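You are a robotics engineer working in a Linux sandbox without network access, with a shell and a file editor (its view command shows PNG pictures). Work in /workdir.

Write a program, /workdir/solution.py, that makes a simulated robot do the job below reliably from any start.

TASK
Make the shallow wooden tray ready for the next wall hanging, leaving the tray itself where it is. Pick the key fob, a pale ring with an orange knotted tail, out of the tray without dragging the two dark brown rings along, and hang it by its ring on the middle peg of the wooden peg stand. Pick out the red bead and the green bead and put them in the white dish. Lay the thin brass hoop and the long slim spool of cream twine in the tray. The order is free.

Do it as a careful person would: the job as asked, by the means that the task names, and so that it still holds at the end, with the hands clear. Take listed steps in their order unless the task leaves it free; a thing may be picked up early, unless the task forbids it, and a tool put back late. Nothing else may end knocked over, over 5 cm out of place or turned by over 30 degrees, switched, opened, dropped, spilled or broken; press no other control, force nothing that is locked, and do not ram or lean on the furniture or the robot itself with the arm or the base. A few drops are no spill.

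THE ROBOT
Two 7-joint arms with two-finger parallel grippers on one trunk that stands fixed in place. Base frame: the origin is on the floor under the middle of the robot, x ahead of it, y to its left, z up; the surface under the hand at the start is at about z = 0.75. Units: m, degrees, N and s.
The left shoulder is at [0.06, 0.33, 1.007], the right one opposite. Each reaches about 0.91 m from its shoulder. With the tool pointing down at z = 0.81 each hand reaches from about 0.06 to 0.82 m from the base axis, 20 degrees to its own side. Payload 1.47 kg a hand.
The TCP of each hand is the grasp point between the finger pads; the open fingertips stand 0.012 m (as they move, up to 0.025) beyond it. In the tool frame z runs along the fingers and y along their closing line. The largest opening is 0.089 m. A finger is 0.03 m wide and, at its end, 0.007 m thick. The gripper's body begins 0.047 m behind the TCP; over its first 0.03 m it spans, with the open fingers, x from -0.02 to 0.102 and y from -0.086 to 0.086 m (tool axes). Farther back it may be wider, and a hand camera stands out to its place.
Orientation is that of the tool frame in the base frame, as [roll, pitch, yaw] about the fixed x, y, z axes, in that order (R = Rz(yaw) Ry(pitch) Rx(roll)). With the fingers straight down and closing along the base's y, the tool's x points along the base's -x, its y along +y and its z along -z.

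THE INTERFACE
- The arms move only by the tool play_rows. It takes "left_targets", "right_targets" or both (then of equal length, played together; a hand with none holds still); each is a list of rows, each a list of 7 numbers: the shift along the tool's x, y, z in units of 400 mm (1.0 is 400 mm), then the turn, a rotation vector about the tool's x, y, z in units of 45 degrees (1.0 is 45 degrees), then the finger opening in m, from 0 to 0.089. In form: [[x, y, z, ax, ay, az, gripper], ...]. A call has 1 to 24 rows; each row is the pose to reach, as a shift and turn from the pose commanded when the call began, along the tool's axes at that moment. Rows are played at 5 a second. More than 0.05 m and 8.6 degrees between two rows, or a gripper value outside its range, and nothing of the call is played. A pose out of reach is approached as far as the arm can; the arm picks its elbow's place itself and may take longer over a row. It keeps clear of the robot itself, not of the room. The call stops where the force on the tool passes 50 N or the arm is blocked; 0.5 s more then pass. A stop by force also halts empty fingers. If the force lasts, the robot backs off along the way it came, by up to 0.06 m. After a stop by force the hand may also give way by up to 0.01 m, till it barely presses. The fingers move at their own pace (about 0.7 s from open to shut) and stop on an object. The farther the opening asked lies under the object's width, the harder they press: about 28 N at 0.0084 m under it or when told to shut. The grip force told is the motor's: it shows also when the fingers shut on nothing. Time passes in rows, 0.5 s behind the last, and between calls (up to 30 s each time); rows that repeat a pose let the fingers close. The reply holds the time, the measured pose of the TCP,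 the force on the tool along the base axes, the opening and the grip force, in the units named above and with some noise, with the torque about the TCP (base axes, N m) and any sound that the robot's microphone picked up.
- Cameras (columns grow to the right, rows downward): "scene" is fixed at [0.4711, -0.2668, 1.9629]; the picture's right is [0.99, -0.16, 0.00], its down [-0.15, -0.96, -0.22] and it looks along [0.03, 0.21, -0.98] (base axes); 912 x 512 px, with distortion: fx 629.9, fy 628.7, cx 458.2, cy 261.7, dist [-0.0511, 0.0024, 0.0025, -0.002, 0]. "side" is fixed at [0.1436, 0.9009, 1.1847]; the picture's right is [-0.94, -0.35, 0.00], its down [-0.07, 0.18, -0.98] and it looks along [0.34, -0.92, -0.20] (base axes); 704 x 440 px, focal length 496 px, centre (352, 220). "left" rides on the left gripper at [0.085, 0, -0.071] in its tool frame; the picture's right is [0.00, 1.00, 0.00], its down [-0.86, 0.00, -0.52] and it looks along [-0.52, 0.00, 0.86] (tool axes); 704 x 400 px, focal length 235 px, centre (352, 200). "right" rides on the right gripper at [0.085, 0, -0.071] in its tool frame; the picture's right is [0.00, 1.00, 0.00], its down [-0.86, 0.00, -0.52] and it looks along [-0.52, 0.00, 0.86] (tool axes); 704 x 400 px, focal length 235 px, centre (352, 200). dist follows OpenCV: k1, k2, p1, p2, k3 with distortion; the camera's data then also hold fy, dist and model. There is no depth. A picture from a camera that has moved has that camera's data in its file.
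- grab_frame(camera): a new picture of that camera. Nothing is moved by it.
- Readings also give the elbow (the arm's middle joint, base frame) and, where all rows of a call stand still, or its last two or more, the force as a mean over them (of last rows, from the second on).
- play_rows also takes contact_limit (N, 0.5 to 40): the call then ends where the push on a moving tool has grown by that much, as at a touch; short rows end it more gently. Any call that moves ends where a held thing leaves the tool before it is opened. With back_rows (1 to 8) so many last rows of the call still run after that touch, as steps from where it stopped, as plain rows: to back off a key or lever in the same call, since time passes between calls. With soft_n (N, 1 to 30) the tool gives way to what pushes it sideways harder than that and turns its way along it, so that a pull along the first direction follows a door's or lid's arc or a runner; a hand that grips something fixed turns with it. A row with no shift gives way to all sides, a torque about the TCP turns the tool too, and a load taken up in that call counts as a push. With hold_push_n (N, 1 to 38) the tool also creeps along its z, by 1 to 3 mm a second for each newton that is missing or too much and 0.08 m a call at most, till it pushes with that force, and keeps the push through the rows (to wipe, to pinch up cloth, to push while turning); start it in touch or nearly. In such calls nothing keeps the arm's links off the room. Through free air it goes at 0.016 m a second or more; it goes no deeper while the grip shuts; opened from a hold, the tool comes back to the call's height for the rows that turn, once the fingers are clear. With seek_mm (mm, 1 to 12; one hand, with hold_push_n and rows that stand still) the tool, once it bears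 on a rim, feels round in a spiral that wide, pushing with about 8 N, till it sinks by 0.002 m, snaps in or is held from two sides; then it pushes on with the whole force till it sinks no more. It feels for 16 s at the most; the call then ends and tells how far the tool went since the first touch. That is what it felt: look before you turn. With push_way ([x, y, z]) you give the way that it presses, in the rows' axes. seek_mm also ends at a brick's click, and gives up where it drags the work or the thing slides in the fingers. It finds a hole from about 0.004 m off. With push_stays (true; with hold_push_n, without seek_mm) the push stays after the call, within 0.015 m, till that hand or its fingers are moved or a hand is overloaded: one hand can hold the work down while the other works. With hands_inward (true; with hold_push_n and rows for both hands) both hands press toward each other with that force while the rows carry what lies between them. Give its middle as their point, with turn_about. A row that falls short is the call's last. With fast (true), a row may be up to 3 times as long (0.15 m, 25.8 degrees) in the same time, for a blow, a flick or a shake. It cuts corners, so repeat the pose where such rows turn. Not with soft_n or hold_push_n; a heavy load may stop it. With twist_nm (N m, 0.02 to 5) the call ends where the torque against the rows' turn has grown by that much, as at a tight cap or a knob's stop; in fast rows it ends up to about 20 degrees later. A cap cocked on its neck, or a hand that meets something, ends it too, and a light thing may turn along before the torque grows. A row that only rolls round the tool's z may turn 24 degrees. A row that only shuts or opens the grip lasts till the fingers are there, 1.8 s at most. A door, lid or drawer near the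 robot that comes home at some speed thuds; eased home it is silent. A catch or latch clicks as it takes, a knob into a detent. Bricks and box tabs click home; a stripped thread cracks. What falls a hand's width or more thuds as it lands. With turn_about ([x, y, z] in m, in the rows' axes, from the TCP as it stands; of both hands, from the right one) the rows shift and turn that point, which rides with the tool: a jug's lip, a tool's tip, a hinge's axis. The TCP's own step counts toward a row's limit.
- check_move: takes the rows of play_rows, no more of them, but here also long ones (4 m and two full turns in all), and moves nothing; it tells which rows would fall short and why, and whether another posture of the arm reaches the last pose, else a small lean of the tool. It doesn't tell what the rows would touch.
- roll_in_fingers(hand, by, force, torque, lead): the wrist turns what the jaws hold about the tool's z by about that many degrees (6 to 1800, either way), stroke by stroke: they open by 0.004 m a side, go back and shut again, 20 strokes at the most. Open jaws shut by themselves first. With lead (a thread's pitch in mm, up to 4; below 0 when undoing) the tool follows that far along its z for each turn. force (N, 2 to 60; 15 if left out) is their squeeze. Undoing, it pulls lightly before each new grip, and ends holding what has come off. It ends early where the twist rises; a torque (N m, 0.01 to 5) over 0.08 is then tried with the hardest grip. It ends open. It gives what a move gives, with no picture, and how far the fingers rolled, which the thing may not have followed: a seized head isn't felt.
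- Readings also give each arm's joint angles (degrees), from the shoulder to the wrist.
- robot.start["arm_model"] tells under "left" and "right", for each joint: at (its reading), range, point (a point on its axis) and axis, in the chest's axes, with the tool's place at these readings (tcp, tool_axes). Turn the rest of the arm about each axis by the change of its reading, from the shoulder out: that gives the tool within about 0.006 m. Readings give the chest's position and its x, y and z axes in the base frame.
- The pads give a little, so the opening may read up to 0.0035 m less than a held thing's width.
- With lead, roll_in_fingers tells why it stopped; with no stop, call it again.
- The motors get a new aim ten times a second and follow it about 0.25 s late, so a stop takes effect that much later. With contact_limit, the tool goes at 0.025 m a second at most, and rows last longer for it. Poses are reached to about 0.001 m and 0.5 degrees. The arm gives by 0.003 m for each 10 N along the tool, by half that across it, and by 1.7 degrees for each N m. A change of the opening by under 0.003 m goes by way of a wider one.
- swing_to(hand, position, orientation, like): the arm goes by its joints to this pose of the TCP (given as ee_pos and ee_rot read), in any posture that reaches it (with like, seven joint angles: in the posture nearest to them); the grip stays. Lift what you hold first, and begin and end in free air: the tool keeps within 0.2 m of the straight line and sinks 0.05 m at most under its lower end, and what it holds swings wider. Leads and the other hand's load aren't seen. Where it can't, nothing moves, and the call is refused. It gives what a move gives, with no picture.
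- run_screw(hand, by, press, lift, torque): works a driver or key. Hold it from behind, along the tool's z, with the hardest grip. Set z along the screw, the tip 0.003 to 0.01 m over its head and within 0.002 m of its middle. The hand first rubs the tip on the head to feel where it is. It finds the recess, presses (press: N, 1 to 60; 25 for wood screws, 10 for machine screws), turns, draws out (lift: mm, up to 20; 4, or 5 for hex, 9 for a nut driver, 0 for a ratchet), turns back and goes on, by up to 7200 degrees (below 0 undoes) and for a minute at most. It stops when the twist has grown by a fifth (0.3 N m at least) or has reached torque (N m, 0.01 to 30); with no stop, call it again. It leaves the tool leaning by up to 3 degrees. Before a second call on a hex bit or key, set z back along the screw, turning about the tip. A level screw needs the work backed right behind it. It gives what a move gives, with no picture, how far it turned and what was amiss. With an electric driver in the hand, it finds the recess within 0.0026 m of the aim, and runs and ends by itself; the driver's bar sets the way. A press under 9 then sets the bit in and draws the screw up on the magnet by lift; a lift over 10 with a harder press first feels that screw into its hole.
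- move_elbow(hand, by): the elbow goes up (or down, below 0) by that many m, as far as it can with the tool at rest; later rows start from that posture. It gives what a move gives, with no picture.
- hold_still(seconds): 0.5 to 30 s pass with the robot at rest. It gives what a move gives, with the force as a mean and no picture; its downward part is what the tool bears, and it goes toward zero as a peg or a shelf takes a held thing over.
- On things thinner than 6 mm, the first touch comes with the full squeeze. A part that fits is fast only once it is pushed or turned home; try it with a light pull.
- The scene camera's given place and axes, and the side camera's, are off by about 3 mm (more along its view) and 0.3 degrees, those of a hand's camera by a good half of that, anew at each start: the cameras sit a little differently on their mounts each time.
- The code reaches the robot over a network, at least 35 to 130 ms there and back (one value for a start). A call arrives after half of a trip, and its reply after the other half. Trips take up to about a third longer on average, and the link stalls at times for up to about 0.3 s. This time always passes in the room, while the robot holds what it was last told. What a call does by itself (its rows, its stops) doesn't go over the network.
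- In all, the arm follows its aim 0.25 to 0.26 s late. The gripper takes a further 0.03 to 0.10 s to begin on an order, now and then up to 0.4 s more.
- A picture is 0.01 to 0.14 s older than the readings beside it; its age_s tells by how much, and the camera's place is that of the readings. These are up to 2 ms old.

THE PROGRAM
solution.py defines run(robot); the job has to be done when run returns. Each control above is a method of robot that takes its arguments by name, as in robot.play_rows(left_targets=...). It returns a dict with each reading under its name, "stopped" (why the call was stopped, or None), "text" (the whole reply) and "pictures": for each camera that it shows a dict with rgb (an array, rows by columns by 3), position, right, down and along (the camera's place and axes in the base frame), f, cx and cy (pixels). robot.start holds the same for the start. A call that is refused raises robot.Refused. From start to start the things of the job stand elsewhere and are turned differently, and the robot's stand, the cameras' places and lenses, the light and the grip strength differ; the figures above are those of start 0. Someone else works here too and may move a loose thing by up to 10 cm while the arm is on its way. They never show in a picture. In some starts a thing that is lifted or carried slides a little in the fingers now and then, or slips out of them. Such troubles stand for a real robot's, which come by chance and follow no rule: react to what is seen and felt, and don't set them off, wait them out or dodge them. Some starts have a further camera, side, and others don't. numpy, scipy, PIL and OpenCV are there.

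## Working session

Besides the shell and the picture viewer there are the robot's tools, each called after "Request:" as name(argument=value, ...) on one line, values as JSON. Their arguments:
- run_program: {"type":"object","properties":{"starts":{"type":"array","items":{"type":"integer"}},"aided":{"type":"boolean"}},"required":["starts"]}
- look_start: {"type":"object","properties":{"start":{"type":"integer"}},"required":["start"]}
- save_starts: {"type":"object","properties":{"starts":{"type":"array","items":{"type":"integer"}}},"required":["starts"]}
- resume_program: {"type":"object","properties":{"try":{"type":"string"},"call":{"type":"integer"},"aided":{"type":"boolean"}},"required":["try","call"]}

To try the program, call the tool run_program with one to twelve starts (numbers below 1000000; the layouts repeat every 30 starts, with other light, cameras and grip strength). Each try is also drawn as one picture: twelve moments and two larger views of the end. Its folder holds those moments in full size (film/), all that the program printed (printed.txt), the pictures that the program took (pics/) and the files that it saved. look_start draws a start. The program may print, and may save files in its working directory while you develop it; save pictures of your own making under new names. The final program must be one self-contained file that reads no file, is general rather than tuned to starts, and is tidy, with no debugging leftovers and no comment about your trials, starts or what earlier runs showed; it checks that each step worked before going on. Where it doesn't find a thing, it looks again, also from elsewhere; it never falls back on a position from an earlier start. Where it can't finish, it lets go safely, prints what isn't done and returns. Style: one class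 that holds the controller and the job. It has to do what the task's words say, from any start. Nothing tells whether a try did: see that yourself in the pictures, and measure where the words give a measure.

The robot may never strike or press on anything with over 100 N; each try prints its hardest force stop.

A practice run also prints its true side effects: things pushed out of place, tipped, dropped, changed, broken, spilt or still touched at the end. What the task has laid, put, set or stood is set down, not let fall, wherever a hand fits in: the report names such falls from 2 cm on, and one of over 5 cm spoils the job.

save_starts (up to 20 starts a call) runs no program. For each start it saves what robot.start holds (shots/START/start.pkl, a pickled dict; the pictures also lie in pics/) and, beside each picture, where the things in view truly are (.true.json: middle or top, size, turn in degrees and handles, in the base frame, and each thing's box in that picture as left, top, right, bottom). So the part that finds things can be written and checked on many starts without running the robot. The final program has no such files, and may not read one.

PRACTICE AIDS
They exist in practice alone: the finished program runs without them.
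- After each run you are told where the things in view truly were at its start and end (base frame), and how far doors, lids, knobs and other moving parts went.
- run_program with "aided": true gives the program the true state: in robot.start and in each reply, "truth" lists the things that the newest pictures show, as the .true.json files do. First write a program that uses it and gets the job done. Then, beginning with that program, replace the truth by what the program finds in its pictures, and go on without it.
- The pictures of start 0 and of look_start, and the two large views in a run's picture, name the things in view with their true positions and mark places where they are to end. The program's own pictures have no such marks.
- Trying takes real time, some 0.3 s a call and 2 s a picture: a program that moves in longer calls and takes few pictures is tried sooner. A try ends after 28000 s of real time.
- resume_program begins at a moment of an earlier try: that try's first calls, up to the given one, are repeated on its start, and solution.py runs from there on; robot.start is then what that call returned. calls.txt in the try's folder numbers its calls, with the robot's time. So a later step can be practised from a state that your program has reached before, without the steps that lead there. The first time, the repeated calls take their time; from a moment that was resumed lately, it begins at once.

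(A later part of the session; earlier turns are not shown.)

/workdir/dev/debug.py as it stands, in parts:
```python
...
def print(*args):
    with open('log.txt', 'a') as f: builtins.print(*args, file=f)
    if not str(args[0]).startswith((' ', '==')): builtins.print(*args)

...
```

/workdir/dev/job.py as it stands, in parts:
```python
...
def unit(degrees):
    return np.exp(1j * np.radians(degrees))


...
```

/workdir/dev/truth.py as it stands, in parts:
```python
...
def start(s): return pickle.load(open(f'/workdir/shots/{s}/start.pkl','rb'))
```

```bash
cd /workdir; for d in runs/023*; do echo $d; grep -m3 "find hoop" $d/log.txt | cut -c1-62 | tr '\n' ' '; echo; grep "held " $d/log.txt | tr '\n' ' '; echo; done; grep -B14 -A3 "hoop: the" runs/023_start26/log.txt runs/023_start512345/log.txt -h | cut -c1-170
```

```text
runs/023_start1000
    find hoop in left half 0.6: 0.371-0.156j a=0 s=0.47 | 0.39     find hoop in right half 0.6: 0.374-0.159j a=1 s=0.55 | 0.3     find hoop in 16 half 0.12: 0.372-0.161j a=-2 s=0.62 | 0.32 
    held ring [47.   0.3 26.1] []     held ring [46.9 -0.1 28.6] []     held spool 0.0 [] 
runs/023_start20011
    find hoop in left half 0.6: 0.418-0.325j a=0 s=0.56 | 0.85     find hoop in right half 0.6: 0.417-0.327j a=1 s=0.57 | 0.3     find hoop in 16 half 0.12: 0.416-0.329j a=-1 s=0.91 | 0.31 
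    held ring [48.7 -0.   7.8] []     held ring [48.1 -0.9 19.1] []     held spool 0.0 [] 
runs/023_start25
    find hoop in left half 0.6: 0.415-0.341j a=-1 s=0.54 | 0.2     find hoop in right half 0.6: 0.416-0.342j a=-0 s=0.67 | 0.     find hoop in 16 half 0.12: 0.414-0.345j a=0 s=0.98 | 0.468 
    held ring [48.   0.4 16.2] []     held ring [48.4  0.1 17.1] []     held spool 1.0 [] 
runs/023_start26
    find hoop in left half 0.6: 0.315-0.311j a=1 s=0.70 | 0.25     find hoop in right half 0.6: 0.318-0.309j a=1 s=0.66 | 0.1     find hoop in 16 half 0.12: 0.320-0.308j a=1 s=0.94 | 0.207 
    held ring [43.1  0.2 25.8] []     held ring [42.9  0.2 26.8] []   t=191.3 r n=4 [0.298, -0.253, 0.794, 20.7, -0.1] e=[-0.8, -0.6, -24.4] w=0.0001 F=[-0.1, -0.1, 0.6] j=[6, -23, 15, 172, 11, 31, -10]  stopped in row 4 (right hand): the held thing left the tool; the commanded pose is now the      held spool 0.5 [] 
runs/023_start27
    find hoop in left half 0.6: 0.353-0.276j a=-0 s=0.63 | 0.2     find hoop in right half 0.6: 0.348-0.276j a=0 s=0.61 | 0.1     find hoop in 16 half 0.12: 0.352-0.280j a=-1 s=0.95 | 0.26 
    held ring [48.6  1.3  9.2] []     held ring [50.   0.5 19.3] []     held spool -2.5 [] 
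runs/023_start28
    find hoop in left half 0.6: 0.370-0.422j a=0 s=0.57 | 0.41     find hoop in right half 0.6: 0.371-0.421j a=1 s=0.56 | 0.3     find hoop in 16 half 0.12: 0.370-0.424j a=-1 s=0.70 | 0.41 
    held ring [47.2  1.9 12. ] []     held ring [47.4  1.  24.1] []     held spool 1.0 [] 
runs/023_start29
    find hoop in left half 0.6: 0.407-0.428j a=1 s=0.65 | 0.23     find hoop in right half 0.6: 0.406-0.429j a=-0 s=0.65 | 0.     find hoop in 16 half 0.12: 0.404-0.430j a=3 s=0.88 | 0.297 
    held ring [46.8  0.5 23.5] []     held ring [42.6  0.7 24.4] []     held spool 0.0 [] 
runs/023_start300123
    find hoop in left half 0.6: 0.383-0.265j a=1 s=0.65 | 0.34     find hoop in right half 0.6: 0.385-0.262j a=0 s=0.65 | 0.3     find hoop in 16 half 0.12: 0.387-0.265j a=-1 s=0.92 | 0.27 
    held ring [48.2  1.8 19.4] []     held ring [49.4  1.4 18.4] []     held spool 0.5 [] 
runs/023_start512345
    find hoop in left half 0.6: 0.348-0.263j a=0 s=0.65 | 0.32     find hoop in right half 0.6: 0.350-0.267j a=3 s=0.68 | 0.2     find hoop in 16 half 0.12: 0.350-0.266j a=3 s=0.98 | 0.237 
    held ring [46.9  1.6 12.4] []     held ring [43.3  0.4 25.6] []   t=188.3 r n=8 [0.311, -0.134, 0.818, 22.8, 0.1] e=[20.3, -101.9, 0.0] w=0.0 F=[0.4, 0.7, 0.3] j=[29, -13, 10, 159, 4, 34, 13]  stopped in row 4 (right hand): the held thing left the tool; the commanded pose is now the      held spool 2.5 [] 
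runs/023_start777777
    find hoop in left half 0.6: 0.352-0.282j a=-0 s=0.66 | 0.8     find hoop in right half 0.6: 0.351-0.276j a=0 s=0.66 | 0.2     find hoop in 16 half 0.12: 0.350-0.280j a=-0 s=0.95 | 0.23 
    held ring [47.2  0.5 21. ] []     held ring [48.1  0.4 22.2] []     held spool 0.0 [] 
  pic 17 right
    find hoop in 17 half 0.02: 0.320-0.307j a=0 s=0.93 0.1s
  t=173.1 r n=2 [0.309, -0.249, 0.828, 10.621, 0.05] e=[0.2, 0.0, -0.2] w=0.0196 F=[0.2, -0.3, 0.5] j=[4, -29, 16, 168, 12, 40, -2]   
  t=175.5 r n=9 [0.309, -0.249, 0.784, 10.611, -0.075] e=[0.6, 1.5, 1.4] w=0.0196 F=[1.1, 0.2, -0.5] j=[4, -18, 18, 170, 12, 27, 0] {'contact_limit': 2}  
  t=177.4 r n=7 [0.31, -0.248, 0.775, 10.6, -0.1] e=[1.2, 0.3, 8.2] w=0.0196 F=[0.3, -0.5, 1.1] j=[3, -15, 18, 170, 11, 24, 0] {'contact_limit': 2} stopped in row 6 (righ
  t=178.6 r n=3 [0.31, -0.248, 0.774, 10.6, -0.1] e=[0.0, 0.0, 1.4] w=0.0196 F=[-1.5, -0.7, 6.1] j=[3, -15, 18, 170, 11, 24, 0]   
  t=180.9 r n=5 [0.31, -0.248, 0.775, 10.6, -0.05] e=[-0.3, 0.5, 0.4] w=0.0042 F=[-1.2, 0.0, 5.3] j=[3, -15, 18, 170, 11, 24, 0]   
  t=183.2 r n=5 [0.31, -0.248, 0.775, 10.6, -0.025] e=[-0.3, 0.1, 0.6] w=0.0199 F=[0.8, -1.1, 1.9] j=[3, -15, 18, 170, 11, 24, 0]   
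  t=184.5 r n=3 [0.299, -0.252, 0.777, 20.571, -0.0] e=[-0.5, 0.8, -1.1] w=0.0199 F=[-0.3, -0.3, 0.3] j=[6, -18, 16, 173, 11, 25, -10]   
  t=185.5 r n=2 [0.298, -0.252, 0.783, 20.486, -0.0] e=[-0.2, 0.3, 0.0] w=0.0199 F=[-1.1, -0.1, 0.9] j=[6, -20, 16, 173, 11, 27, -10] {'contact_limit': 2}  
  t=187.1 r n=7 [0.299, -0.251, 0.775, 20.4, 0.0] e=[0.5, 0.2, 8.3] w=0.0199 F=[-0.5, -0.2, -0.2] j=[6, -18, 16, 173, 11, 25, -10] {'contact_limit': 2} stopped in row 5 (
  t=188.4 r n=3 [0.299, -0.252, 0.775, 20.35, -0.05] e=[0.6, -0.6, 1.5] w=0.0199 F=[-0.6, -1.3, 4.3] j=[6, -17, 15, 172, 12, 25, -10]   
  t=190.1 r n=5 [0.299, -0.252, 0.775, 20.525, -0.025] e=[-0.4, -0.6, 0.6] w=0.008 F=[0.0, 0.1, 3.4] j=[6, -18, 15, 173, 12, 25, -10]   
  t=191.3 r n=4 [0.298, -0.253, 0.794, 20.7, -0.1] e=[-0.8, -0.6, -24.4] w=0.0001 F=[-0.1, -0.1, 0.6] j=[6, -23, 15, 172, 11, 31, -10]  stopped in row 4 (right hand): the
hoop: the fingers do not hold it.
  t=193.0 r n=5 [0.298, -0.253, 0.793, 20.7, -0.15] e=[0.0, -0.1, -0.6] w=0.0119 F=[0.4, 0.4, 0.6] j=[6, -23, 15, 172, 11, 31, -10]   
  t=194.6 r n=4 [0.298, -0.253, 0.828, 20.7, -0.125] e=[-0.3, -0.2, -0.4] w=0.0119 F=[0.5, -0.4, 0.0] j=[7, -32, 14, 171, 11, 41, -10]   
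  t=196.2 r n=5 [0.277, -0.312, 0.865, 4.941, -0.0] e=[0.9, -1.1, -0.4] w=0.0884 F=[0.7, -0.1, 0.6] j=[-2, -49, 8, 173, 8, 56, -6]   
--
    find hoop in 17 half 0.02: 0.349-0.267j a=-1 s=0.99 0.1s
  t=169.4 r n=2 [0.336, -0.209, 0.829, 12.733, 0.05] e=[-0.1, -0.4, 0.6] w=0.0193 F=[-1.1, 0.0, -0.2] j=[22, -19, 1, 161, 1, 37, 10]   
  t=172.0 r n=10 [0.336, -0.21, 0.783, 12.767, 0.025] e=[-1.3, -0.7, -0.5] w=0.0193 F=[0.9, 0.0, 0.6] j=[22, -9, 2, 163, 0, 26, 11] {'contact_limit': 2}  
  t=173.6 r n=7 [0.336, -0.209, 0.775, 12.8, 0.1] e=[0.3, 0.2, 8.2] w=0.0193 F=[-0.3, -0.1, 1.8] j=[22, -7, 2, 163, 0, 24, 11] {'contact_limit': 2} stopped in row 5 (righ
  t=174.8 r n=3 [0.336, -0.209, 0.774, 12.75, 0.0] e=[0.4, 0.1, 1.5] w=0.0193 F=[-2.7, -1.9, 5.8] j=[22, -7, 2, 163, 1, 24, 10]   
  t=176.4 r n=5 [0.336, -0.209, 0.775, 12.675, 0.0] e=[0.8, -0.3, 0.5] w=0.007 F=[0.1, -1.6, 4.3] j=[22, -7, 2, 163, 1, 24, 10]   
  t=178.4 r n=5 [0.337, -0.209, 0.775, 12.687, 0.0] e=[0.6, 0.4, 0.5] w=0.02 F=[-0.4, 0.5, 3.5] j=[22, -7, 2, 163, 1, 24, 10]   
  t=179.5 r n=3 [0.326, -0.212, 0.777, 22.733, 0.05] e=[-0.1, -0.5, -1.5] w=0.0204 F=[-0.2, -0.3, 0.6] j=[23, -9, 1, 165, 0, 24, 1]   
  t=180.5 r n=2 [0.326, -0.212, 0.783, 22.717, 0.075] e=[-0.0, -0.2, -0.5] w=0.0204 F=[0.2, -0.3, 0.0] j=[23, -11, 1, 165, 0, 25, 1] {'contact_limit': 2}  
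  t=182.1 r n=7 [0.326, -0.212, 0.775, 22.7, 0.1] e=[-0.1, 0.2, 8.3] w=0.0204 F=[-0.5, -0.4, 2.3] j=[23, -9, 1, 165, 0, 24, 1] {'contact_limit': 2} stopped in row 5 (righ
  t=183.2 r n=3 [0.326, -0.212, 0.774, 22.7, 0.05] e=[0.0, 0.0, 1.4] w=0.0204 F=[-0.4, 0.0, 2.6] j=[23, -9, 1, 165, 0, 24, 1]   
  t=185.2 r n=5 [0.326, -0.212, 0.775, 22.7, 0.025] e=[0.3, 0.1, 0.5] w=0.0077 F=[0.8, 0.2, 2.2] j=[23, -9, 1, 165, 0, 24, 1]   
  t=186.6 r n=4 [0.326, -0.212, 0.818, 22.733, -0.0] e=[-1.1, 0.3, -0.9] w=0.0077 F=[0.6, 0.5, -0.6] j=[23, -19, 1, 164, 0, 35, 1]   
  t=188.3 r n=8 [0.311, -0.134, 0.818, 22.8, 0.1] e=[20.3, -101.9, 0.0] w=0.0 F=[0.4, 0.7, 0.3] j=[29, -13, 10, 159, 4, 34, 13]  stopped in row 4 (right hand): the held t
hoop: the fingers do not hold it.
  t=189.8 r n=5 [0.311, -0.135, 0.818, 22.75, 0.05] e=[-0.2, -1.4, -0.7] w=0.012 F=[0.7, -0.5, -0.5] j=[29, -13, 10, 159, 4, 34, 12]   
  t=190.8 r n=2 [0.311, -0.136, 0.828, 22.725, 0.025] e=[0.3, -0.8, -0.3] w=0.012 F=[0.4, 0.5, -0.2] j=[29, -15, 9, 158, 4, 37, 12]   
  t=192.4 r n=5 [0.287, -0.214, 0.864, 27.19, 8.617] e=[1.1, -1.4, -1.3] w=0.0886 F=[1.6, 0.3, -0.2] j=[26, -46, 1, 174, 2, 43, -2]   
```

```bash
cd /workdir/dev && cat build_inject.sh; cat > stale.py <<'E'

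# ---- development only: falsify remembered places, as if things had been moved since they were seen
import random
class Stale(Debug):
    def __init__(self, robot):
        super().__init__(robot)
        self.rng = random.Random(str(robot.start['left_ee_pos']))
        self.done = set()

    def shift(self, name, tag):
        if (name, tag) in self.done or name not in self.things: return
        self.done.add((name, tag))
        d = self.rng.uniform(0.015, 0.1) * unit(self.rng.uniform(0, 360))
        self.things[name] = dict(self.things[name], at=self.things[name]['at'] + d)
        print(f'STALE {name} {tag} {d * 1000:.0f}')

    def pick(self, name):
        self.shift(name, 'pick')
        super().pick(name)

    def lay_in_dish(self):
        self.shift('dish', self.held['name'])
        super().lay_in_dish()

    def lay_in_tray(self):
        self.shift('tray', self.held['name'])
        super().lay_in_tray()

    def hang(self):
        self.shift('stand', 'hang')
        super().hang()


def run(robot):
    for f in glob.glob('v[0-9][0-9][0-9].pkl') + glob.glob('log.txt'): os.remove(f)
    Stale(robot).run()
E
cat job.py debug.py stale.py > ../solution.py
```

```text
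#!/bin/sh
cd /workdir/dev && { cat job.py debug.py; echo "PLAN = $1"; echo "SEED = 0"; cat inject.py; } > ../solution.py; python3 -m py_compile ../solution.py && rm -rf ../__pycache__
```

Request:
run_program(starts=[1,3,5,10], aided=true)

```text
start 1: the program ran to its end; ended at 394 s after 193 calls; force stops 0; side effects: none; picture: runs/024_start1/film.png
truly, at the start (base frame, m): knotted key fob middle [0.328, -0.038, 0.761], turned 4.0 degrees; middle peg top [0.725, -0.13, 1.138], turned -90.0 degrees; wooden bead middle [0.401, -0.003, 0.767], turned -86.0 degrees; bead dish middle [0.56, -0.03, 0.767], turned 90.0 degrees; wooden bead middle [0.405, -0.068, 0.767], turned -86.0 degrees; brass hoop middle [0.418, -0.328, 0.752], turned -94.0 degrees; ring tray top [0.36, 0.004, 0.755], turned -86.0 degrees; twine spool middle [0.714, 0.32, 0.77], turned -124.0 degrees; ring tray middle [0.36, 0.004, 0.763], turned -86.0 degrees; small wooden ring middle [0.315, 0.081, 0.761], turned -86.0 degrees; large wooden ring middle [0.39, 0.081, 0.761], turned -86.0 degrees
truly, at the end (base frame, m): knotted key fob middle [0.733, -0.13, 1.079], turned -91.0 degrees; middle peg top [0.725, -0.13, 1.138], turned -90.0 degrees; wooden bead middle [0.593, -0.022, 0.766], turned -87.0 degrees; bead dish middle [0.56, -0.03, 0.767], turned 90.0 degrees; wooden bead middle [0.546, -0.055, 0.766], turned -56.0 degrees; brass hoop middle [0.355, -0.045, 0.758], turned -78.0 degrees; ring tray top [0.36, 0.004, 0.755], turned -86.0 degrees; twine spool middle [0.352, -0.033, 0.778], turned 36.0 degrees; ring tray middle [0.36, 0.004, 0.763], turned -86.0 degrees; small wooden ring middle [0.314, 0.081, 0.761], turned -86.0 degrees; large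 wooden ring middle [0.389, 0.081, 0.761], turned -86.0 degrees; working cord middle [0.403, 0.438, 0.752]; working cord middle [0.412, 0.429, 0.752]; working cord middle [0.42, 0.421, 0.752]; working cord middle [0.427, 0.413, 0.752]; working cord middle [0.436, 0.414, 0.752]
truly, parts that move: phone side button slides from 0 (shut) to 1 (open) mm: -0 at the start, -0 to -0 on the way, -0 at the end
STALE red bead pick -63-13j
red bead: no longer where it was seen.
STALE dish red bead 48-67j
STALE green bead pick -58-66j
green bead: no longer where it was seen.
STALE dish green bead 31+28j
STALE fob pick -36+19j
fob: no longer where it was seen.
STALE stand hang -22+86j
STALE hoop pick 26+29j
hoop: no longer where it was seen.
STALE tray hoop 16+57j
STALE spool pick 78-17j
STALE tray spool 47+15j
spool: it did not lie well in the fingers.
All is in its place.

start 3: the program ran to its end; ended at 397 s after 193 calls; force stops 0; side effects: none; picture: runs/024_start3/film.png
truly, at the start (base frame, m): knotted key fob middle [0.455, 0.06, 0.761], turned -180.0 degrees; middle peg top [0.775, -0.18, 1.138], turned -90.0 degrees; wooden bead middle [0.38, 0.03, 0.767], turned 90.0 degrees; bead dish middle [0.61, -0.08, 0.767], turned 90.0 degrees; wooden bead middle [0.38, 0.095, 0.767], turned 90.0 degrees; brass hoop middle [0.385, -0.264, 0.752], turned -66.0 degrees; ring tray top [0.42, 0.02, 0.755], turned 90.0 degrees; twine spool middle [0.764, 0.27, 0.77], turned -124.0 degrees; ring tray middle [0.42, 0.02, 0.763], turned 90.0 degrees; small wooden ring middle [0.46, -0.06, 0.761], turned 90.0 degrees; large wooden ring middle [0.385, -0.055, 0.761], turned 90.0 degrees
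truly, at the end (base frame, m): knotted key fob middle [0.782, -0.18, 1.079], turned -90.0 degrees; middle peg top [0.775, -0.18, 1.138], turned -90.0 degrees; wooden bead middle [0.59, -0.104, 0.766], turned 102.0 degrees; bead dish middle [0.61, -0.08, 0.767], turned 90.0 degrees; wooden bead middle [0.648, -0.069, 0.766], turned 112.0 degrees; brass hoop middle [0.434, 0.065, 0.758], turned -50.0 degrees; ring tray top [0.42, 0.02, 0.755], turned 90.0 degrees; twine spool middle [0.42, 0.064, 0.778], turned 46.0 degrees; ring tray middle [0.42, 0.02, 0.763], turned 90.0 degrees; small wooden ring middle [0.46, -0.06, 0.761], turned 90.0 degrees; large wooden ring middle [0.385, -0.055, 0.761], turned 90.0 degrees; working cord middle [0.453, 0.388, 0.752]; working cord middle [0.462, 0.379, 0.752]; working cord middle [0.349, 0.484, 0.738]; working cord middle [0.47, 0.371, 0.752]; half-knotted macrame middle [0.482, 0.533, 0.762], turned 90.0 degrees
truly, parts that move: phone side button slides from 0 (shut) to 1 (open) mm: -0 at the start, -0 to -0 on the way, -0 at the end
STALE red bead pick 23+46j
red bead: no longer where it was seen.
STALE dish red bead -73-12j
STALE green bead pick -19-49j
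green bead: no longer where it was seen.
STALE dish green bead 26-78j
STALE fob pick -56-3j
fob: no longer where it was seen.
STALE stand hang 38-84j
STALE hoop pick 11+34j
hoop: no longer where it was seen.
STALE tray hoop 40-30j
STALE spool pick 23-4j
STALE tray spool -26-76j
spool: the tray was not where it had been seen.
All is in its place.

start 5: the program ran to its end; ended at 400 s after 204 calls; force stops 0; side effects: none; picture: runs/024_start5/film.png
truly, at the start (base frame, m): knotted key fob middle [0.288, -0.076, 0.761], turned -1.0 degrees; middle peg top [0.725, -0.18, 1.138], turned -90.0 degrees; wooden bead middle [0.363, -0.047, 0.767], turned -91.0 degrees; bead dish middle [0.56, -0.08, 0.767], turned 90.0 degrees; wooden bead middle [0.362, -0.112, 0.767], turned -91.0 degrees; brass hoop middle [0.349, -0.265, 0.752], turned -11.0 degrees; ring tray top [0.323, -0.037, 0.755], turned -91.0 degrees; twine spool middle [0.714, 0.27, 0.77], turned -124.0 degrees; ring tray middle [0.323, -0.037, 0.763], turned -91.0 degrees; small wooden ring middle [0.284, 0.044, 0.761], turned -91.0 degrees; large wooden ring middle [0.359, 0.038, 0.761], turned -91.0 degrees
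truly, at the end (base frame, m): knotted key fob middle [0.734, -0.18, 1.079], turned -90.0 degrees; middle peg top [0.725, -0.18, 1.138], turned -90.0 degrees; wooden bead middle [0.542, -0.105, 0.766], turned -50.0 degrees; bead dish middle [0.56, -0.08, 0.767], turned 90.0 degrees; wooden bead middle [0.591, -0.07, 0.766], turned -64.0 degrees; brass hoop middle [0.312, -0.084, 0.758], turned -5.0 degrees; ring tray top [0.323, -0.037, 0.755], turned -91.0 degrees; twine spool middle [0.313, -0.073, 0.779], turned -144.0 degrees; ring tray middle [0.323, -0.037, 0.763], turned -91.0 degrees; small wooden ring middle [0.284, 0.044, 0.761], turned -91.0 degrees; large wooden ring middle [0.359, 0.038, 0.761], turned -91.0 degrees; working cord middle [0.403, 0.388, 0.752]; working cord middle [0.412, 0.379, 0.752]; half-knotted macrame middle [0.432, 0.533, 0.762], turned 90.0 degrees; working cord middle [0.42, 0.371, 0.752]; working cord middle [0.427, 0.363, 0.752]
truly, parts that move: phone side button slides from 0 (shut) to 1 (open) mm: -0 at the start, -0 to -0 on the way, -0 at the end
STALE red bead pick -32+36j
red bead: no longer where it was seen.
STALE dish red bead 20+13j
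STALE green bead pick 6+19j
STALE dish green bead -41-1j
STALE fob pick 54-12j
fob: no longer where it was seen.
STALE stand hang 83-40j
STALE hoop pick -60-72j
hoop: no longer where it was seen.
STALE tray hoop -23+93j
hoop: the fingers do not hold it.
STALE spool pick 24+55j
spool: no longer where it was seen.
STALE tray spool 19-38j
spool: the tray was not where it had been seen.
All is in its place.

start 10: the program ran to its end; ended at 405 s after 186 calls; force stops 0; side effects: none; picture: runs/024_start10/film.png
truly, at the start (base frame, m): knotted key fob middle [0.446, 0.127, 0.761], turned 174.0 degrees; middle peg top [0.775, -0.13, 1.138], turned -90.0 degrees; wooden bead middle [0.368, 0.105, 0.767], turned 84.0 degrees; bead dish middle [0.61, -0.03, 0.767], turned 90.0 degrees; wooden bead middle [0.375, 0.17, 0.767], turned 84.0 degrees; brass hoop middle [0.374, -0.16, 0.752], turned -14.0 degrees; ring tray top [0.407, 0.091, 0.755], turned 84.0 degrees; twine spool middle [0.764, 0.32, 0.77], turned -124.0 degrees; ring tray middle [0.407, 0.091, 0.763], turned 84.0 degrees; small wooden ring middle [0.439, 0.007, 0.761], turned 84.0 degrees; large wooden ring middle [0.365, 0.02, 0.761], turned 84.0 degrees
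truly, at the end (base frame, m): knotted key fob middle [0.783, -0.13, 1.079], turned -90.0 degrees; middle peg top [0.775, -0.13, 1.138], turned -90.0 degrees; wooden bead middle [0.59, -0.056, 0.766], turned 109.0 degrees; bead dish middle [0.61, -0.03, 0.767], turned 90.0 degrees; wooden bead middle [0.642, -0.024, 0.766], turned 47.0 degrees; brass hoop middle [0.421, 0.14, 0.758], turned -11.0 degrees; ring tray top [0.407, 0.091, 0.755], turned 84.0 degrees; twine spool middle [0.419, 0.12, 0.777], turned -175.0 degrees; ring tray middle [0.407, 0.091, 0.763], turned 84.0 degrees; small wooden ring middle [0.439, 0.007, 0.761], turned 84.0 degrees; large wooden ring middle [0.365, 0.02, 0.761], turned 84.0 degrees; working cord middle [0.453, 0.438, 0.752]; working cord middle [0.462, 0.429, 0.752]; working cord middle [0.47, 0.421, 0.752]; working cord middle [0.477, 0.413, 0.752]; working cord middle [0.486, 0.414, 0.752]
truly, parts that move: phone side button slides from 0 (shut) to 1 (open) mm: -0 at the start, -0 to -0 on the way, -0 at the end
STALE red bead pick 9+29j
red bead: no longer where it was seen.
STALE dish red bead -41-41j
STALE green bead pick -18+17j
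STALE dish green bead -10+50j
STALE fob pick -23-43j
fob: no longer where it was seen.
STALE stand hang 18+50j
STALE hoop pick 38-7j
hoop: no longer where it was seen.
STALE tray hoop 21+75j
hoop: the fingers do not hold it.
STALE spool pick 17+3j
STALE tray spool 22+8j
spool: it came to rest too high over the tray.
All is in its place.
```

```bash
cd /workdir/dev && ./build_inject.sh "{'red bead':1,'green bead':1,'fob':2,'hoop':0,'spool':1}"
```

```text
(no output)
```

Request:
run_program(starts=[13,14,15,17,18,21], aided=true)

```text
start 13: the program ran to its end; ended at 488 s after 231 calls; force stops 0; side effects: key fob was dropped, not set down; picture: runs/025_start13/film.png
truly, at the start (base frame, m): knotted key fob middle [0.316, 0.083, 0.761], turned -164.0 degrees; middle peg top [0.675, -0.18, 1.138], turned -90.0 degrees; wooden bead middle [0.252, 0.034, 0.767], turned 106.0 degrees; bead dish middle [0.51, -0.08, 0.767], turned 90.0 degrees; wooden bead middle [0.234, 0.096, 0.767], turned 106.0 degrees; brass hoop middle [0.428, -0.392, 0.752], turned 112.0 degrees; ring tray top [0.293, 0.035, 0.755], turned 106.0 degrees; twine spool middle [0.664, 0.27, 0.77], turned -124.0 degrees; ring tray middle [0.293, 0.035, 0.763], turned 106.0 degrees; small wooden ring middle [0.354, -0.031, 0.761], turned 106.0 degrees; large wooden ring middle [0.28, -0.047, 0.761], turned 106.0 degrees
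truly, at the end (base frame, m): knotted key fob middle [0.69, -0.179, 1.078], turned 90.0 degrees; middle peg top [0.675, -0.18, 1.138], turned -90.0 degrees; wooden bead middle [0.543, -0.078, 0.766], turned 18.0 degrees; bead dish middle [0.51, -0.081, 0.767], turned 91.0 degrees; wooden bead middle [0.483, -0.108, 0.767], turned -58.0 degrees; brass hoop middle [0.311, 0.074, 0.758], turned 114.0 degrees; ring tray top [0.309, 0.029, 0.755], turned 95.0 degrees; twine spool middle [0.322, 0.06, 0.778], turned 35.0 degrees; ring tray middle [0.309, 0.029, 0.763], turned 95.0 degrees; small wooden ring middle [0.347, -0.051, 0.761], turned 68.0 degrees; large wooden ring middle [0.277, -0.052, 0.761], turned 90.0 degrees; half-knotted macrame middle [0.382, 0.533, 0.762], turned 90.0 degrees; working cord middle [0.353, 0.388, 0.752]; working cord middle [0.362, 0.379, 0.752]; working cord middle [0.37, 0.371, 0.752]; working cord middle [0.386, 0.364, 0.752]
truly, parts that move: dial turns from 0 (shut) to 355 (open) degrees: 0 at the start, 0 to 0 on the way, 0 at the end; phone side button slides from 0 (shut) to 1 (open) mm: -0 at the start, -0 to -0 on the way, -0 at the end
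INJECT drop red bead at [0.424, -0.096, 0.828, 27.973, 15.8]
red bead: the fingers do not hold it.
INJECT drop green bead at [0.451, -0.113, 0.829, 28.862, 18.1]
green bead: the fingers do not hold it.
green bead: it came to rest too high over the dish.
INJECT drop fob at [0.558, -0.189, 1.088, -0.3, 89.925]
fob: the fingers do not hold it.
INJECT drop fob at [0.595, -0.181, 1.086, 0.6, 90.15]
fob: the fingers do not hold it.
INJECT drop spool at [0.49, 0.164, 0.828, -39.574, 15.0]
spool: the fingers do not hold it.
All is in its place.

start 14: the program ran to its end; ended at 453 s after 205 calls; force stops 0; side effects: key fob was dropped, not set down; wooden bead was let fall 4 cm into its place; picture: runs/025_start14/film.png
truly, at the start (base frame, m): knotted key fob middle [0.455, 0.06, 0.761], turned -180.0 degrees; middle peg top [0.775, -0.18, 1.138], turned -90.0 degrees; wooden bead middle [0.38, 0.03, 0.767], turned 90.0 degrees; bead dish middle [0.61, -0.08, 0.767], turned 90.0 degrees; wooden bead middle [0.38, 0.095, 0.767], turned 90.0 degrees; brass hoop middle [0.372, -0.247, 0.752], turned -56.0 degrees; ring tray top [0.42, 0.02, 0.755], turned 90.0 degrees; twine spool middle [0.764, 0.27, 0.77], turned -124.0 degrees; ring tray middle [0.42, 0.02, 0.763], turned 90.0 degrees; small wooden ring middle [0.46, -0.06, 0.761], turned 90.0 degrees; large wooden ring middle [0.385, -0.055, 0.761], turned 90.0 degrees
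truly, at the end (base frame, m): knotted key fob middle [0.782, -0.18, 1.079], turned 91.0 degrees; middle peg top [0.775, -0.18, 1.138], turned -90.0 degrees; wooden bead middle [0.604, -0.105, 0.767], turned 25.0 degrees; bead dish middle [0.61, -0.08, 0.767], turned 90.0 degrees; wooden bead middle [0.638, -0.068, 0.767], turned -33.0 degrees; brass hoop middle [0.434, 0.069, 0.758], turned -48.0 degrees; ring tray top [0.421, 0.02, 0.755], turned 90.0 degrees; twine spool middle [0.438, 0.054, 0.778], turned 30.0 degrees; ring tray middle [0.421, 0.02, 0.763], turned 90.0 degrees; small wooden ring middle [0.46, -0.06, 0.761], turned 90.0 degrees; large wooden ring middle [0.385, -0.054, 0.761], turned 90.0 degrees; working cord middle [0.453, 0.388, 0.752]; working cord middle [0.462, 0.379, 0.752]; working cord middle [0.349, 0.484, 0.738]; working cord middle [0.47, 0.371, 0.752]; half-knotted macrame middle [0.482, 0.533, 0.762], turned 90.0 degrees
truly, parts that move: phone side button slides from 0 (shut) to 1 (open) mm: -0 at the start, -0 to -0 on the way, -0 at the end
INJECT drop red bead at [0.551, -0.11, 0.827, 24.4, 17.7]
red bead: the fingers do not hold it.
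INJECT drop green bead at [0.528, -0.082, 0.826, 38.627, 15.5]
green bead: the fingers do not hold it.
INJECT drop fob at [0.681, -0.174, 1.087, -0.5, 90.156]
fob: the fingers do not hold it.
INJECT drop fob at [0.677, -0.177, 1.089, -0.6, 89.928]
fob: the fingers do not hold it.
INJECT drop spool at [0.434, 0.056, 0.827, -56.378, 15.1]
spool: the fingers do not hold it.
All is in its place.

start 15: the program ran to its end; ended at 436 s after 228 calls; force stops 0; side effects: key fob was dropped, not set down; picture: runs/025_start15/film.png
truly, at the start (base frame, m): knotted key fob middle [0.455, 0.06, 0.761], turned 180.0 degrees; middle peg top [0.775, -0.18, 1.138], turned -90.0 degrees; wooden bead middle [0.38, 0.03, 0.767], turned 90.0 degrees; bead dish middle [0.61, -0.08, 0.767], turned 90.0 degrees; wooden bead middle [0.38, 0.095, 0.767], turned 90.0 degrees; brass hoop middle [0.391, -0.305, 0.752], turned -134.0 degrees; ring tray top [0.42, 0.02, 0.755], turned 90.0 degrees; twine spool middle [0.764, 0.27, 0.77], turned -124.0 degrees; ring tray middle [0.42, 0.02, 0.763], turned 90.0 degrees; small wooden ring middle [0.46, -0.06, 0.761], turned 90.0 degrees; large wooden ring middle [0.385, -0.055, 0.761], turned 90.0 degrees
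truly, at the end (base frame, m): knotted key fob middle [0.785, -0.18, 1.079], turned 90.0 degrees; middle peg top [0.775, -0.18, 1.138], turned -90.0 degrees; wooden bead middle [0.644, -0.072, 0.767], turned -156.0 degrees; bead dish middle [0.61, -0.08, 0.767], turned 90.0 degrees; wooden bead middle [0.6, -0.103, 0.767], turned 87.0 degrees; brass hoop middle [0.421, 0.071, 0.758], turned -128.0 degrees; ring tray top [0.42, 0.02, 0.755], turned 90.0 degrees; twine spool middle [0.436, 0.053, 0.777], turned -156.0 degrees; ring tray middle [0.42, 0.02, 0.763], turned 90.0 degrees; small wooden ring middle [0.457, -0.06, 0.761], turned 90.0 degrees; large wooden ring middle [0.385, -0.055, 0.761], turned 90.0 degrees; working cord middle [0.453, 0.388, 0.752]; working cord middle [0.462, 0.379, 0.752]; working cord middle [0.35, 0.484, 0.738]; working cord middle [0.47, 0.371, 0.752]; half-knotted macrame middle [0.482, 0.533, 0.762], turned 90.0 degrees
truly, parts that move: phone side button slides from 0 (shut) to 1 (open) mm: -0 at the start, -0 to -0 on the way, -0 at the end
INJECT drop red bead at [0.527, -0.089, 0.827, 22.8, 15.5]
red bead: the fingers do not hold it.
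INJECT drop green bead at [0.529, -0.084, 0.829, 21.273, 15.8]
green bead: the fingers do not hold it.
INJECT drop fob at [0.574, -0.227, 1.024, -0.415, 67.4]
fob: the fingers do not hold it.
INJECT drop fob at [0.581, -0.228, 1.088, -0.3, 90.0]
fob: the fingers do not hold it.
hoop: the fingers do not hold it.
hoop: the fingers do not hold it.
INJECT drop spool at [0.599, 0.163, 0.829, -45.874, 15.3]
spool: the fingers do not hold it.
All is in its place.

start 17: the program ran to its end; ended at 781 s after 440 calls; force stops 0; side effects: none; picture: runs/025_start17/film.png
truly, at the start (base frame, m): knotted key fob middle [0.455, 0.06, 0.761], turned -180.0 degrees; middle peg top [0.775, -0.18, 1.138], turned -90.0 degrees; wooden bead middle [0.38, 0.03, 0.767], turned 90.0 degrees; bead dish middle [0.61, -0.08, 0.767], turned 90.0 degrees; wooden bead middle [0.38, 0.095, 0.767], turned 90.0 degrees; brass hoop middle [0.431, -0.297, 0.752], turned 76.0 degrees; ring tray top [0.42, 0.02, 0.755], turned 90.0 degrees; twine spool middle [0.764, 0.27, 0.77], turned -124.0 degrees; ring tray middle [0.42, 0.02, 0.763], turned 90.0 degrees; small wooden ring middle [0.46, -0.06, 0.761], turned 90.0 degrees; large wooden ring middle [0.385, -0.055, 0.761], turned 90.0 degrees
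truly, at the end (base frame, m): knotted key fob middle [0.704, -0.006, 0.756], turned 180.0 degrees; middle peg top [0.775, -0.18, 1.138], turned -90.0 degrees; wooden bead middle [0.497, -0.021, 0.768], turned -97.0 degrees; bead dish middle [0.611, -0.08, 0.767], turned 91.0 degrees; wooden bead middle [0.369, 0.001, 0.767], turned 95.0 degrees; brass hoop middle [0.46, 0.079, 0.758], turned 77.0 degrees; ring tray top [0.441, 0.035, 0.755], turned 81.0 degrees; twine spool middle [0.467, 0.054, 0.777], turned 177.0 degrees; ring tray middle [0.441, 0.035, 0.763], turned 81.0 degrees; small wooden ring middle [0.468, -0.058, 0.761], turned 82.0 degrees; large wooden ring middle [0.387, -0.042, 0.761], turned 97.0 degrees; working cord middle [0.453, 0.388, 0.752]; working cord middle [0.462, 0.379, 0.752]; working cord middle [0.349, 0.484, 0.738]; working cord middle [0.47, 0.371, 0.752]; half-knotted macrame middle [0.482, 0.533, 0.762], turned 90.0 degrees
truly, parts that move: phone side button slides from 0 (shut) to 1 (open) mm: -0 at the start, -0 to -0 on the way, -0 at the end
INJECT drop red bead at [0.499, -0.07, 0.83, 23.2, 12.9]
red bead: the fingers do not hold it.
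red bead: the dish was not where it had been seen.
red bead: the fingers do not hold it.
red bead: the dish was not where it had been seen.
red bead: the dish was not where it had been seen.
red bead: the fingers do not hold it.
red bead: the dish was not where it had been seen.
red bead: the dish was not where it had been seen.
green bead: the fingers do not hold it.
green bead: the fingers do not hold it.
green bead: the fingers do not hold it.
green bead: the fingers do not hold it.
green bead: the fingers do not hold it.
green bead: the fingers do not hold it.
green bead: the fingers do not hold it.
green bead: the fingers do not hold it.
INJECT drop fob at [0.55, -0.182, 0.83, -13.599, -0.3]
fob: the fingers do not hold it.
INJECT drop fob at [0.642, -0.191, 1.081, 0.2, 89.847]
fob: the fingers do not hold it.
fob: the fingers do not hold it.
fob: the fingers do not hold it.
fob: the fingers do not hold it.
fob: the fingers do not hold it.
fob: the fingers do not hold it.
fob: the fingers do not hold it.
hoop: the fingers do not hold it.
INJECT drop spool at [0.463, 0.056, 0.828, -91.324, 14.7]
spool: the fingers do not hold it.
Not in its place: red bead, green bead, fob.

start 18: the program ran to its end; ended at 456 s after 213 calls; force stops 0; side effects: key fob was dropped, not set down; picture: runs/025_start18/film.png
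truly, at the start (base frame, m): knotted key fob middle [0.239, -0.04, 0.761], turned -5.0 degrees; middle peg top [0.675, -0.18, 1.138], turned -90.0 degrees; wooden bead middle [0.316, -0.016, 0.767], turned -95.0 degrees; bead dish middle [0.51, -0.08, 0.767], turned 90.0 degrees; wooden bead middle [0.311, -0.081, 0.767], turned -95.0 degrees; brass hoop middle [0.355, -0.35, 0.752], turned 97.0 degrees; ring tray top [0.277, -0.003, 0.755], turned -95.0 degrees; twine spool middle [0.664, 0.27, 0.77], turned -124.0 degrees; ring tray middle [0.277, -0.003, 0.763], turned -95.0 degrees; small wooden ring middle [0.244, 0.08, 0.761], turned -95.0 degrees; large wooden ring middle [0.318, 0.069, 0.761], turned -95.0 degrees
truly, at the end (base frame, m): knotted key fob middle [0.684, -0.178, 1.079], turned -91.0 degrees; middle peg top [0.675, -0.18, 1.138], turned -90.0 degrees; wooden bead middle [0.535, -0.072, 0.767], turned 106.0 degrees; bead dish middle [0.51, -0.08, 0.767], turned 90.0 degrees; wooden bead middle [0.489, -0.104, 0.767], turned -152.0 degrees; brass hoop middle [0.267, -0.046, 0.758], turned 97.0 degrees; ring tray top [0.277, -0.003, 0.755], turned -95.0 degrees; twine spool middle [0.268, -0.033, 0.778], turned -145.0 degrees; ring tray middle [0.277, -0.003, 0.763], turned -95.0 degrees; small wooden ring middle [0.244, 0.08, 0.761], turned -95.0 degrees; large wooden ring middle [0.318, 0.069, 0.761], turned -95.0 degrees; half-knotted macrame middle [0.382, 0.533, 0.762], turned 90.0 degrees; working cord middle [0.353, 0.388, 0.752]; working cord middle [0.362, 0.379, 0.752]; working cord middle [0.37, 0.371, 0.752]; working cord middle [0.386, 0.364, 0.752]
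truly, parts that move: phone side button slides from 0 (shut) to 1 (open) mm: -0 at the start, -0 to -0 on the way, -0 at the end
INJECT drop red bead at [0.452, -0.114, 0.826, 28.762, 18.1]
red bead: the fingers do not hold it.
INJECT drop green bead at [0.425, -0.108, 0.829, 23.525, 14.4]
green bead: the fingers do not hold it.
INJECT drop fob at [0.482, -0.228, 1.068, -0.515, 82.604]
fob: the fingers do not hold it.
INJECT drop fob at [0.563, -0.179, 1.091, -0.6, 90.109]
fob: the fingers do not hold it.
INJECT drop spool at [0.477, 0.125, 0.829, -44.848, 15.1]
spool: the fingers do not hold it.
All is in its place.

start 21: the program ran to its end; ended at 401 s after 194 calls; force stops 0; side effects: key fob was dropped, not set down; picture: runs/025_start21/film.png
truly, at the start (base frame, m): knotted key fob middle [0.35, 0.052, 0.761], turned -4.0 degrees; middle peg top [0.775, -0.18, 1.138], turned -90.0 degrees; wooden bead middle [0.427, 0.077, 0.767], turned -94.0 degrees; bead dish middle [0.61, -0.08, 0.767], turned 90.0 degrees; wooden bead middle [0.423, 0.013, 0.767], turned -94.0 degrees; brass hoop middle [0.457, -0.319, 0.752], turned -149.0 degrees; ring tray top [0.388, 0.09, 0.755], turned -94.0 degrees; twine spool middle [0.764, 0.27, 0.77], turned -124.0 degrees; ring tray middle [0.388, 0.09, 0.763], turned -94.0 degrees; small wooden ring middle [0.353, 0.172, 0.761], turned -94.0 degrees; large wooden ring middle [0.428, 0.163, 0.761], turned -94.0 degrees
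truly, at the end (base frame, m): knotted key fob middle [0.781, -0.179, 1.079], turned -93.0 degrees; middle peg top [0.775, -0.18, 1.138], turned -90.0 degrees; wooden bead middle [0.593, -0.104, 0.767], turned 39.0 degrees; bead dish middle [0.61, -0.08, 0.767], turned 90.0 degrees; wooden bead middle [0.644, -0.07, 0.767], turned 145.0 degrees; brass hoop middle [0.375, 0.045, 0.758], turned -148.0 degrees; ring tray top [0.388, 0.09, 0.755], turned -94.0 degrees; twine spool middle [0.384, 0.054, 0.778], turned 128.0 degrees; ring tray middle [0.388, 0.09, 0.763], turned -94.0 degrees; small wooden ring middle [0.353, 0.172, 0.761], turned -94.0 degrees; large wooden ring middle [0.428, 0.163, 0.761], turned -94.0 degrees; working cord middle [0.453, 0.388, 0.752]; working cord middle [0.462, 0.379, 0.752]; working cord middle [0.35, 0.484, 0.738]; working cord middle [0.47, 0.371, 0.752]; half-knotted macrame middle [0.482, 0.533, 0.762], turned 90.0 degrees
truly, parts that move: phone side button slides from 0 (shut) to 1 (open) mm: -0 at the start, -0 to -0 on the way, -0 at the end
INJECT drop red bead at [0.53, -0.082, 0.828, 20.674, 15.2]
red bead: the fingers do not hold it.
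INJECT drop green bead at [0.547, -0.108, 0.83, 24.307, 18.1]
green bead: the fingers do not hold it.
INJECT drop fob at [0.576, -0.233, 1.025, 0.185, 67.4]
fob: the fingers do not hold it.
INJECT drop fob at [0.578, -0.232, 1.045, 0.43, 75.202]
fob: the fingers do not hold it.
INJECT drop spool at [0.383, 0.056, 0.829, 36.321, 15.2]
spool: the fingers do not hold it.
All is in its place.
```

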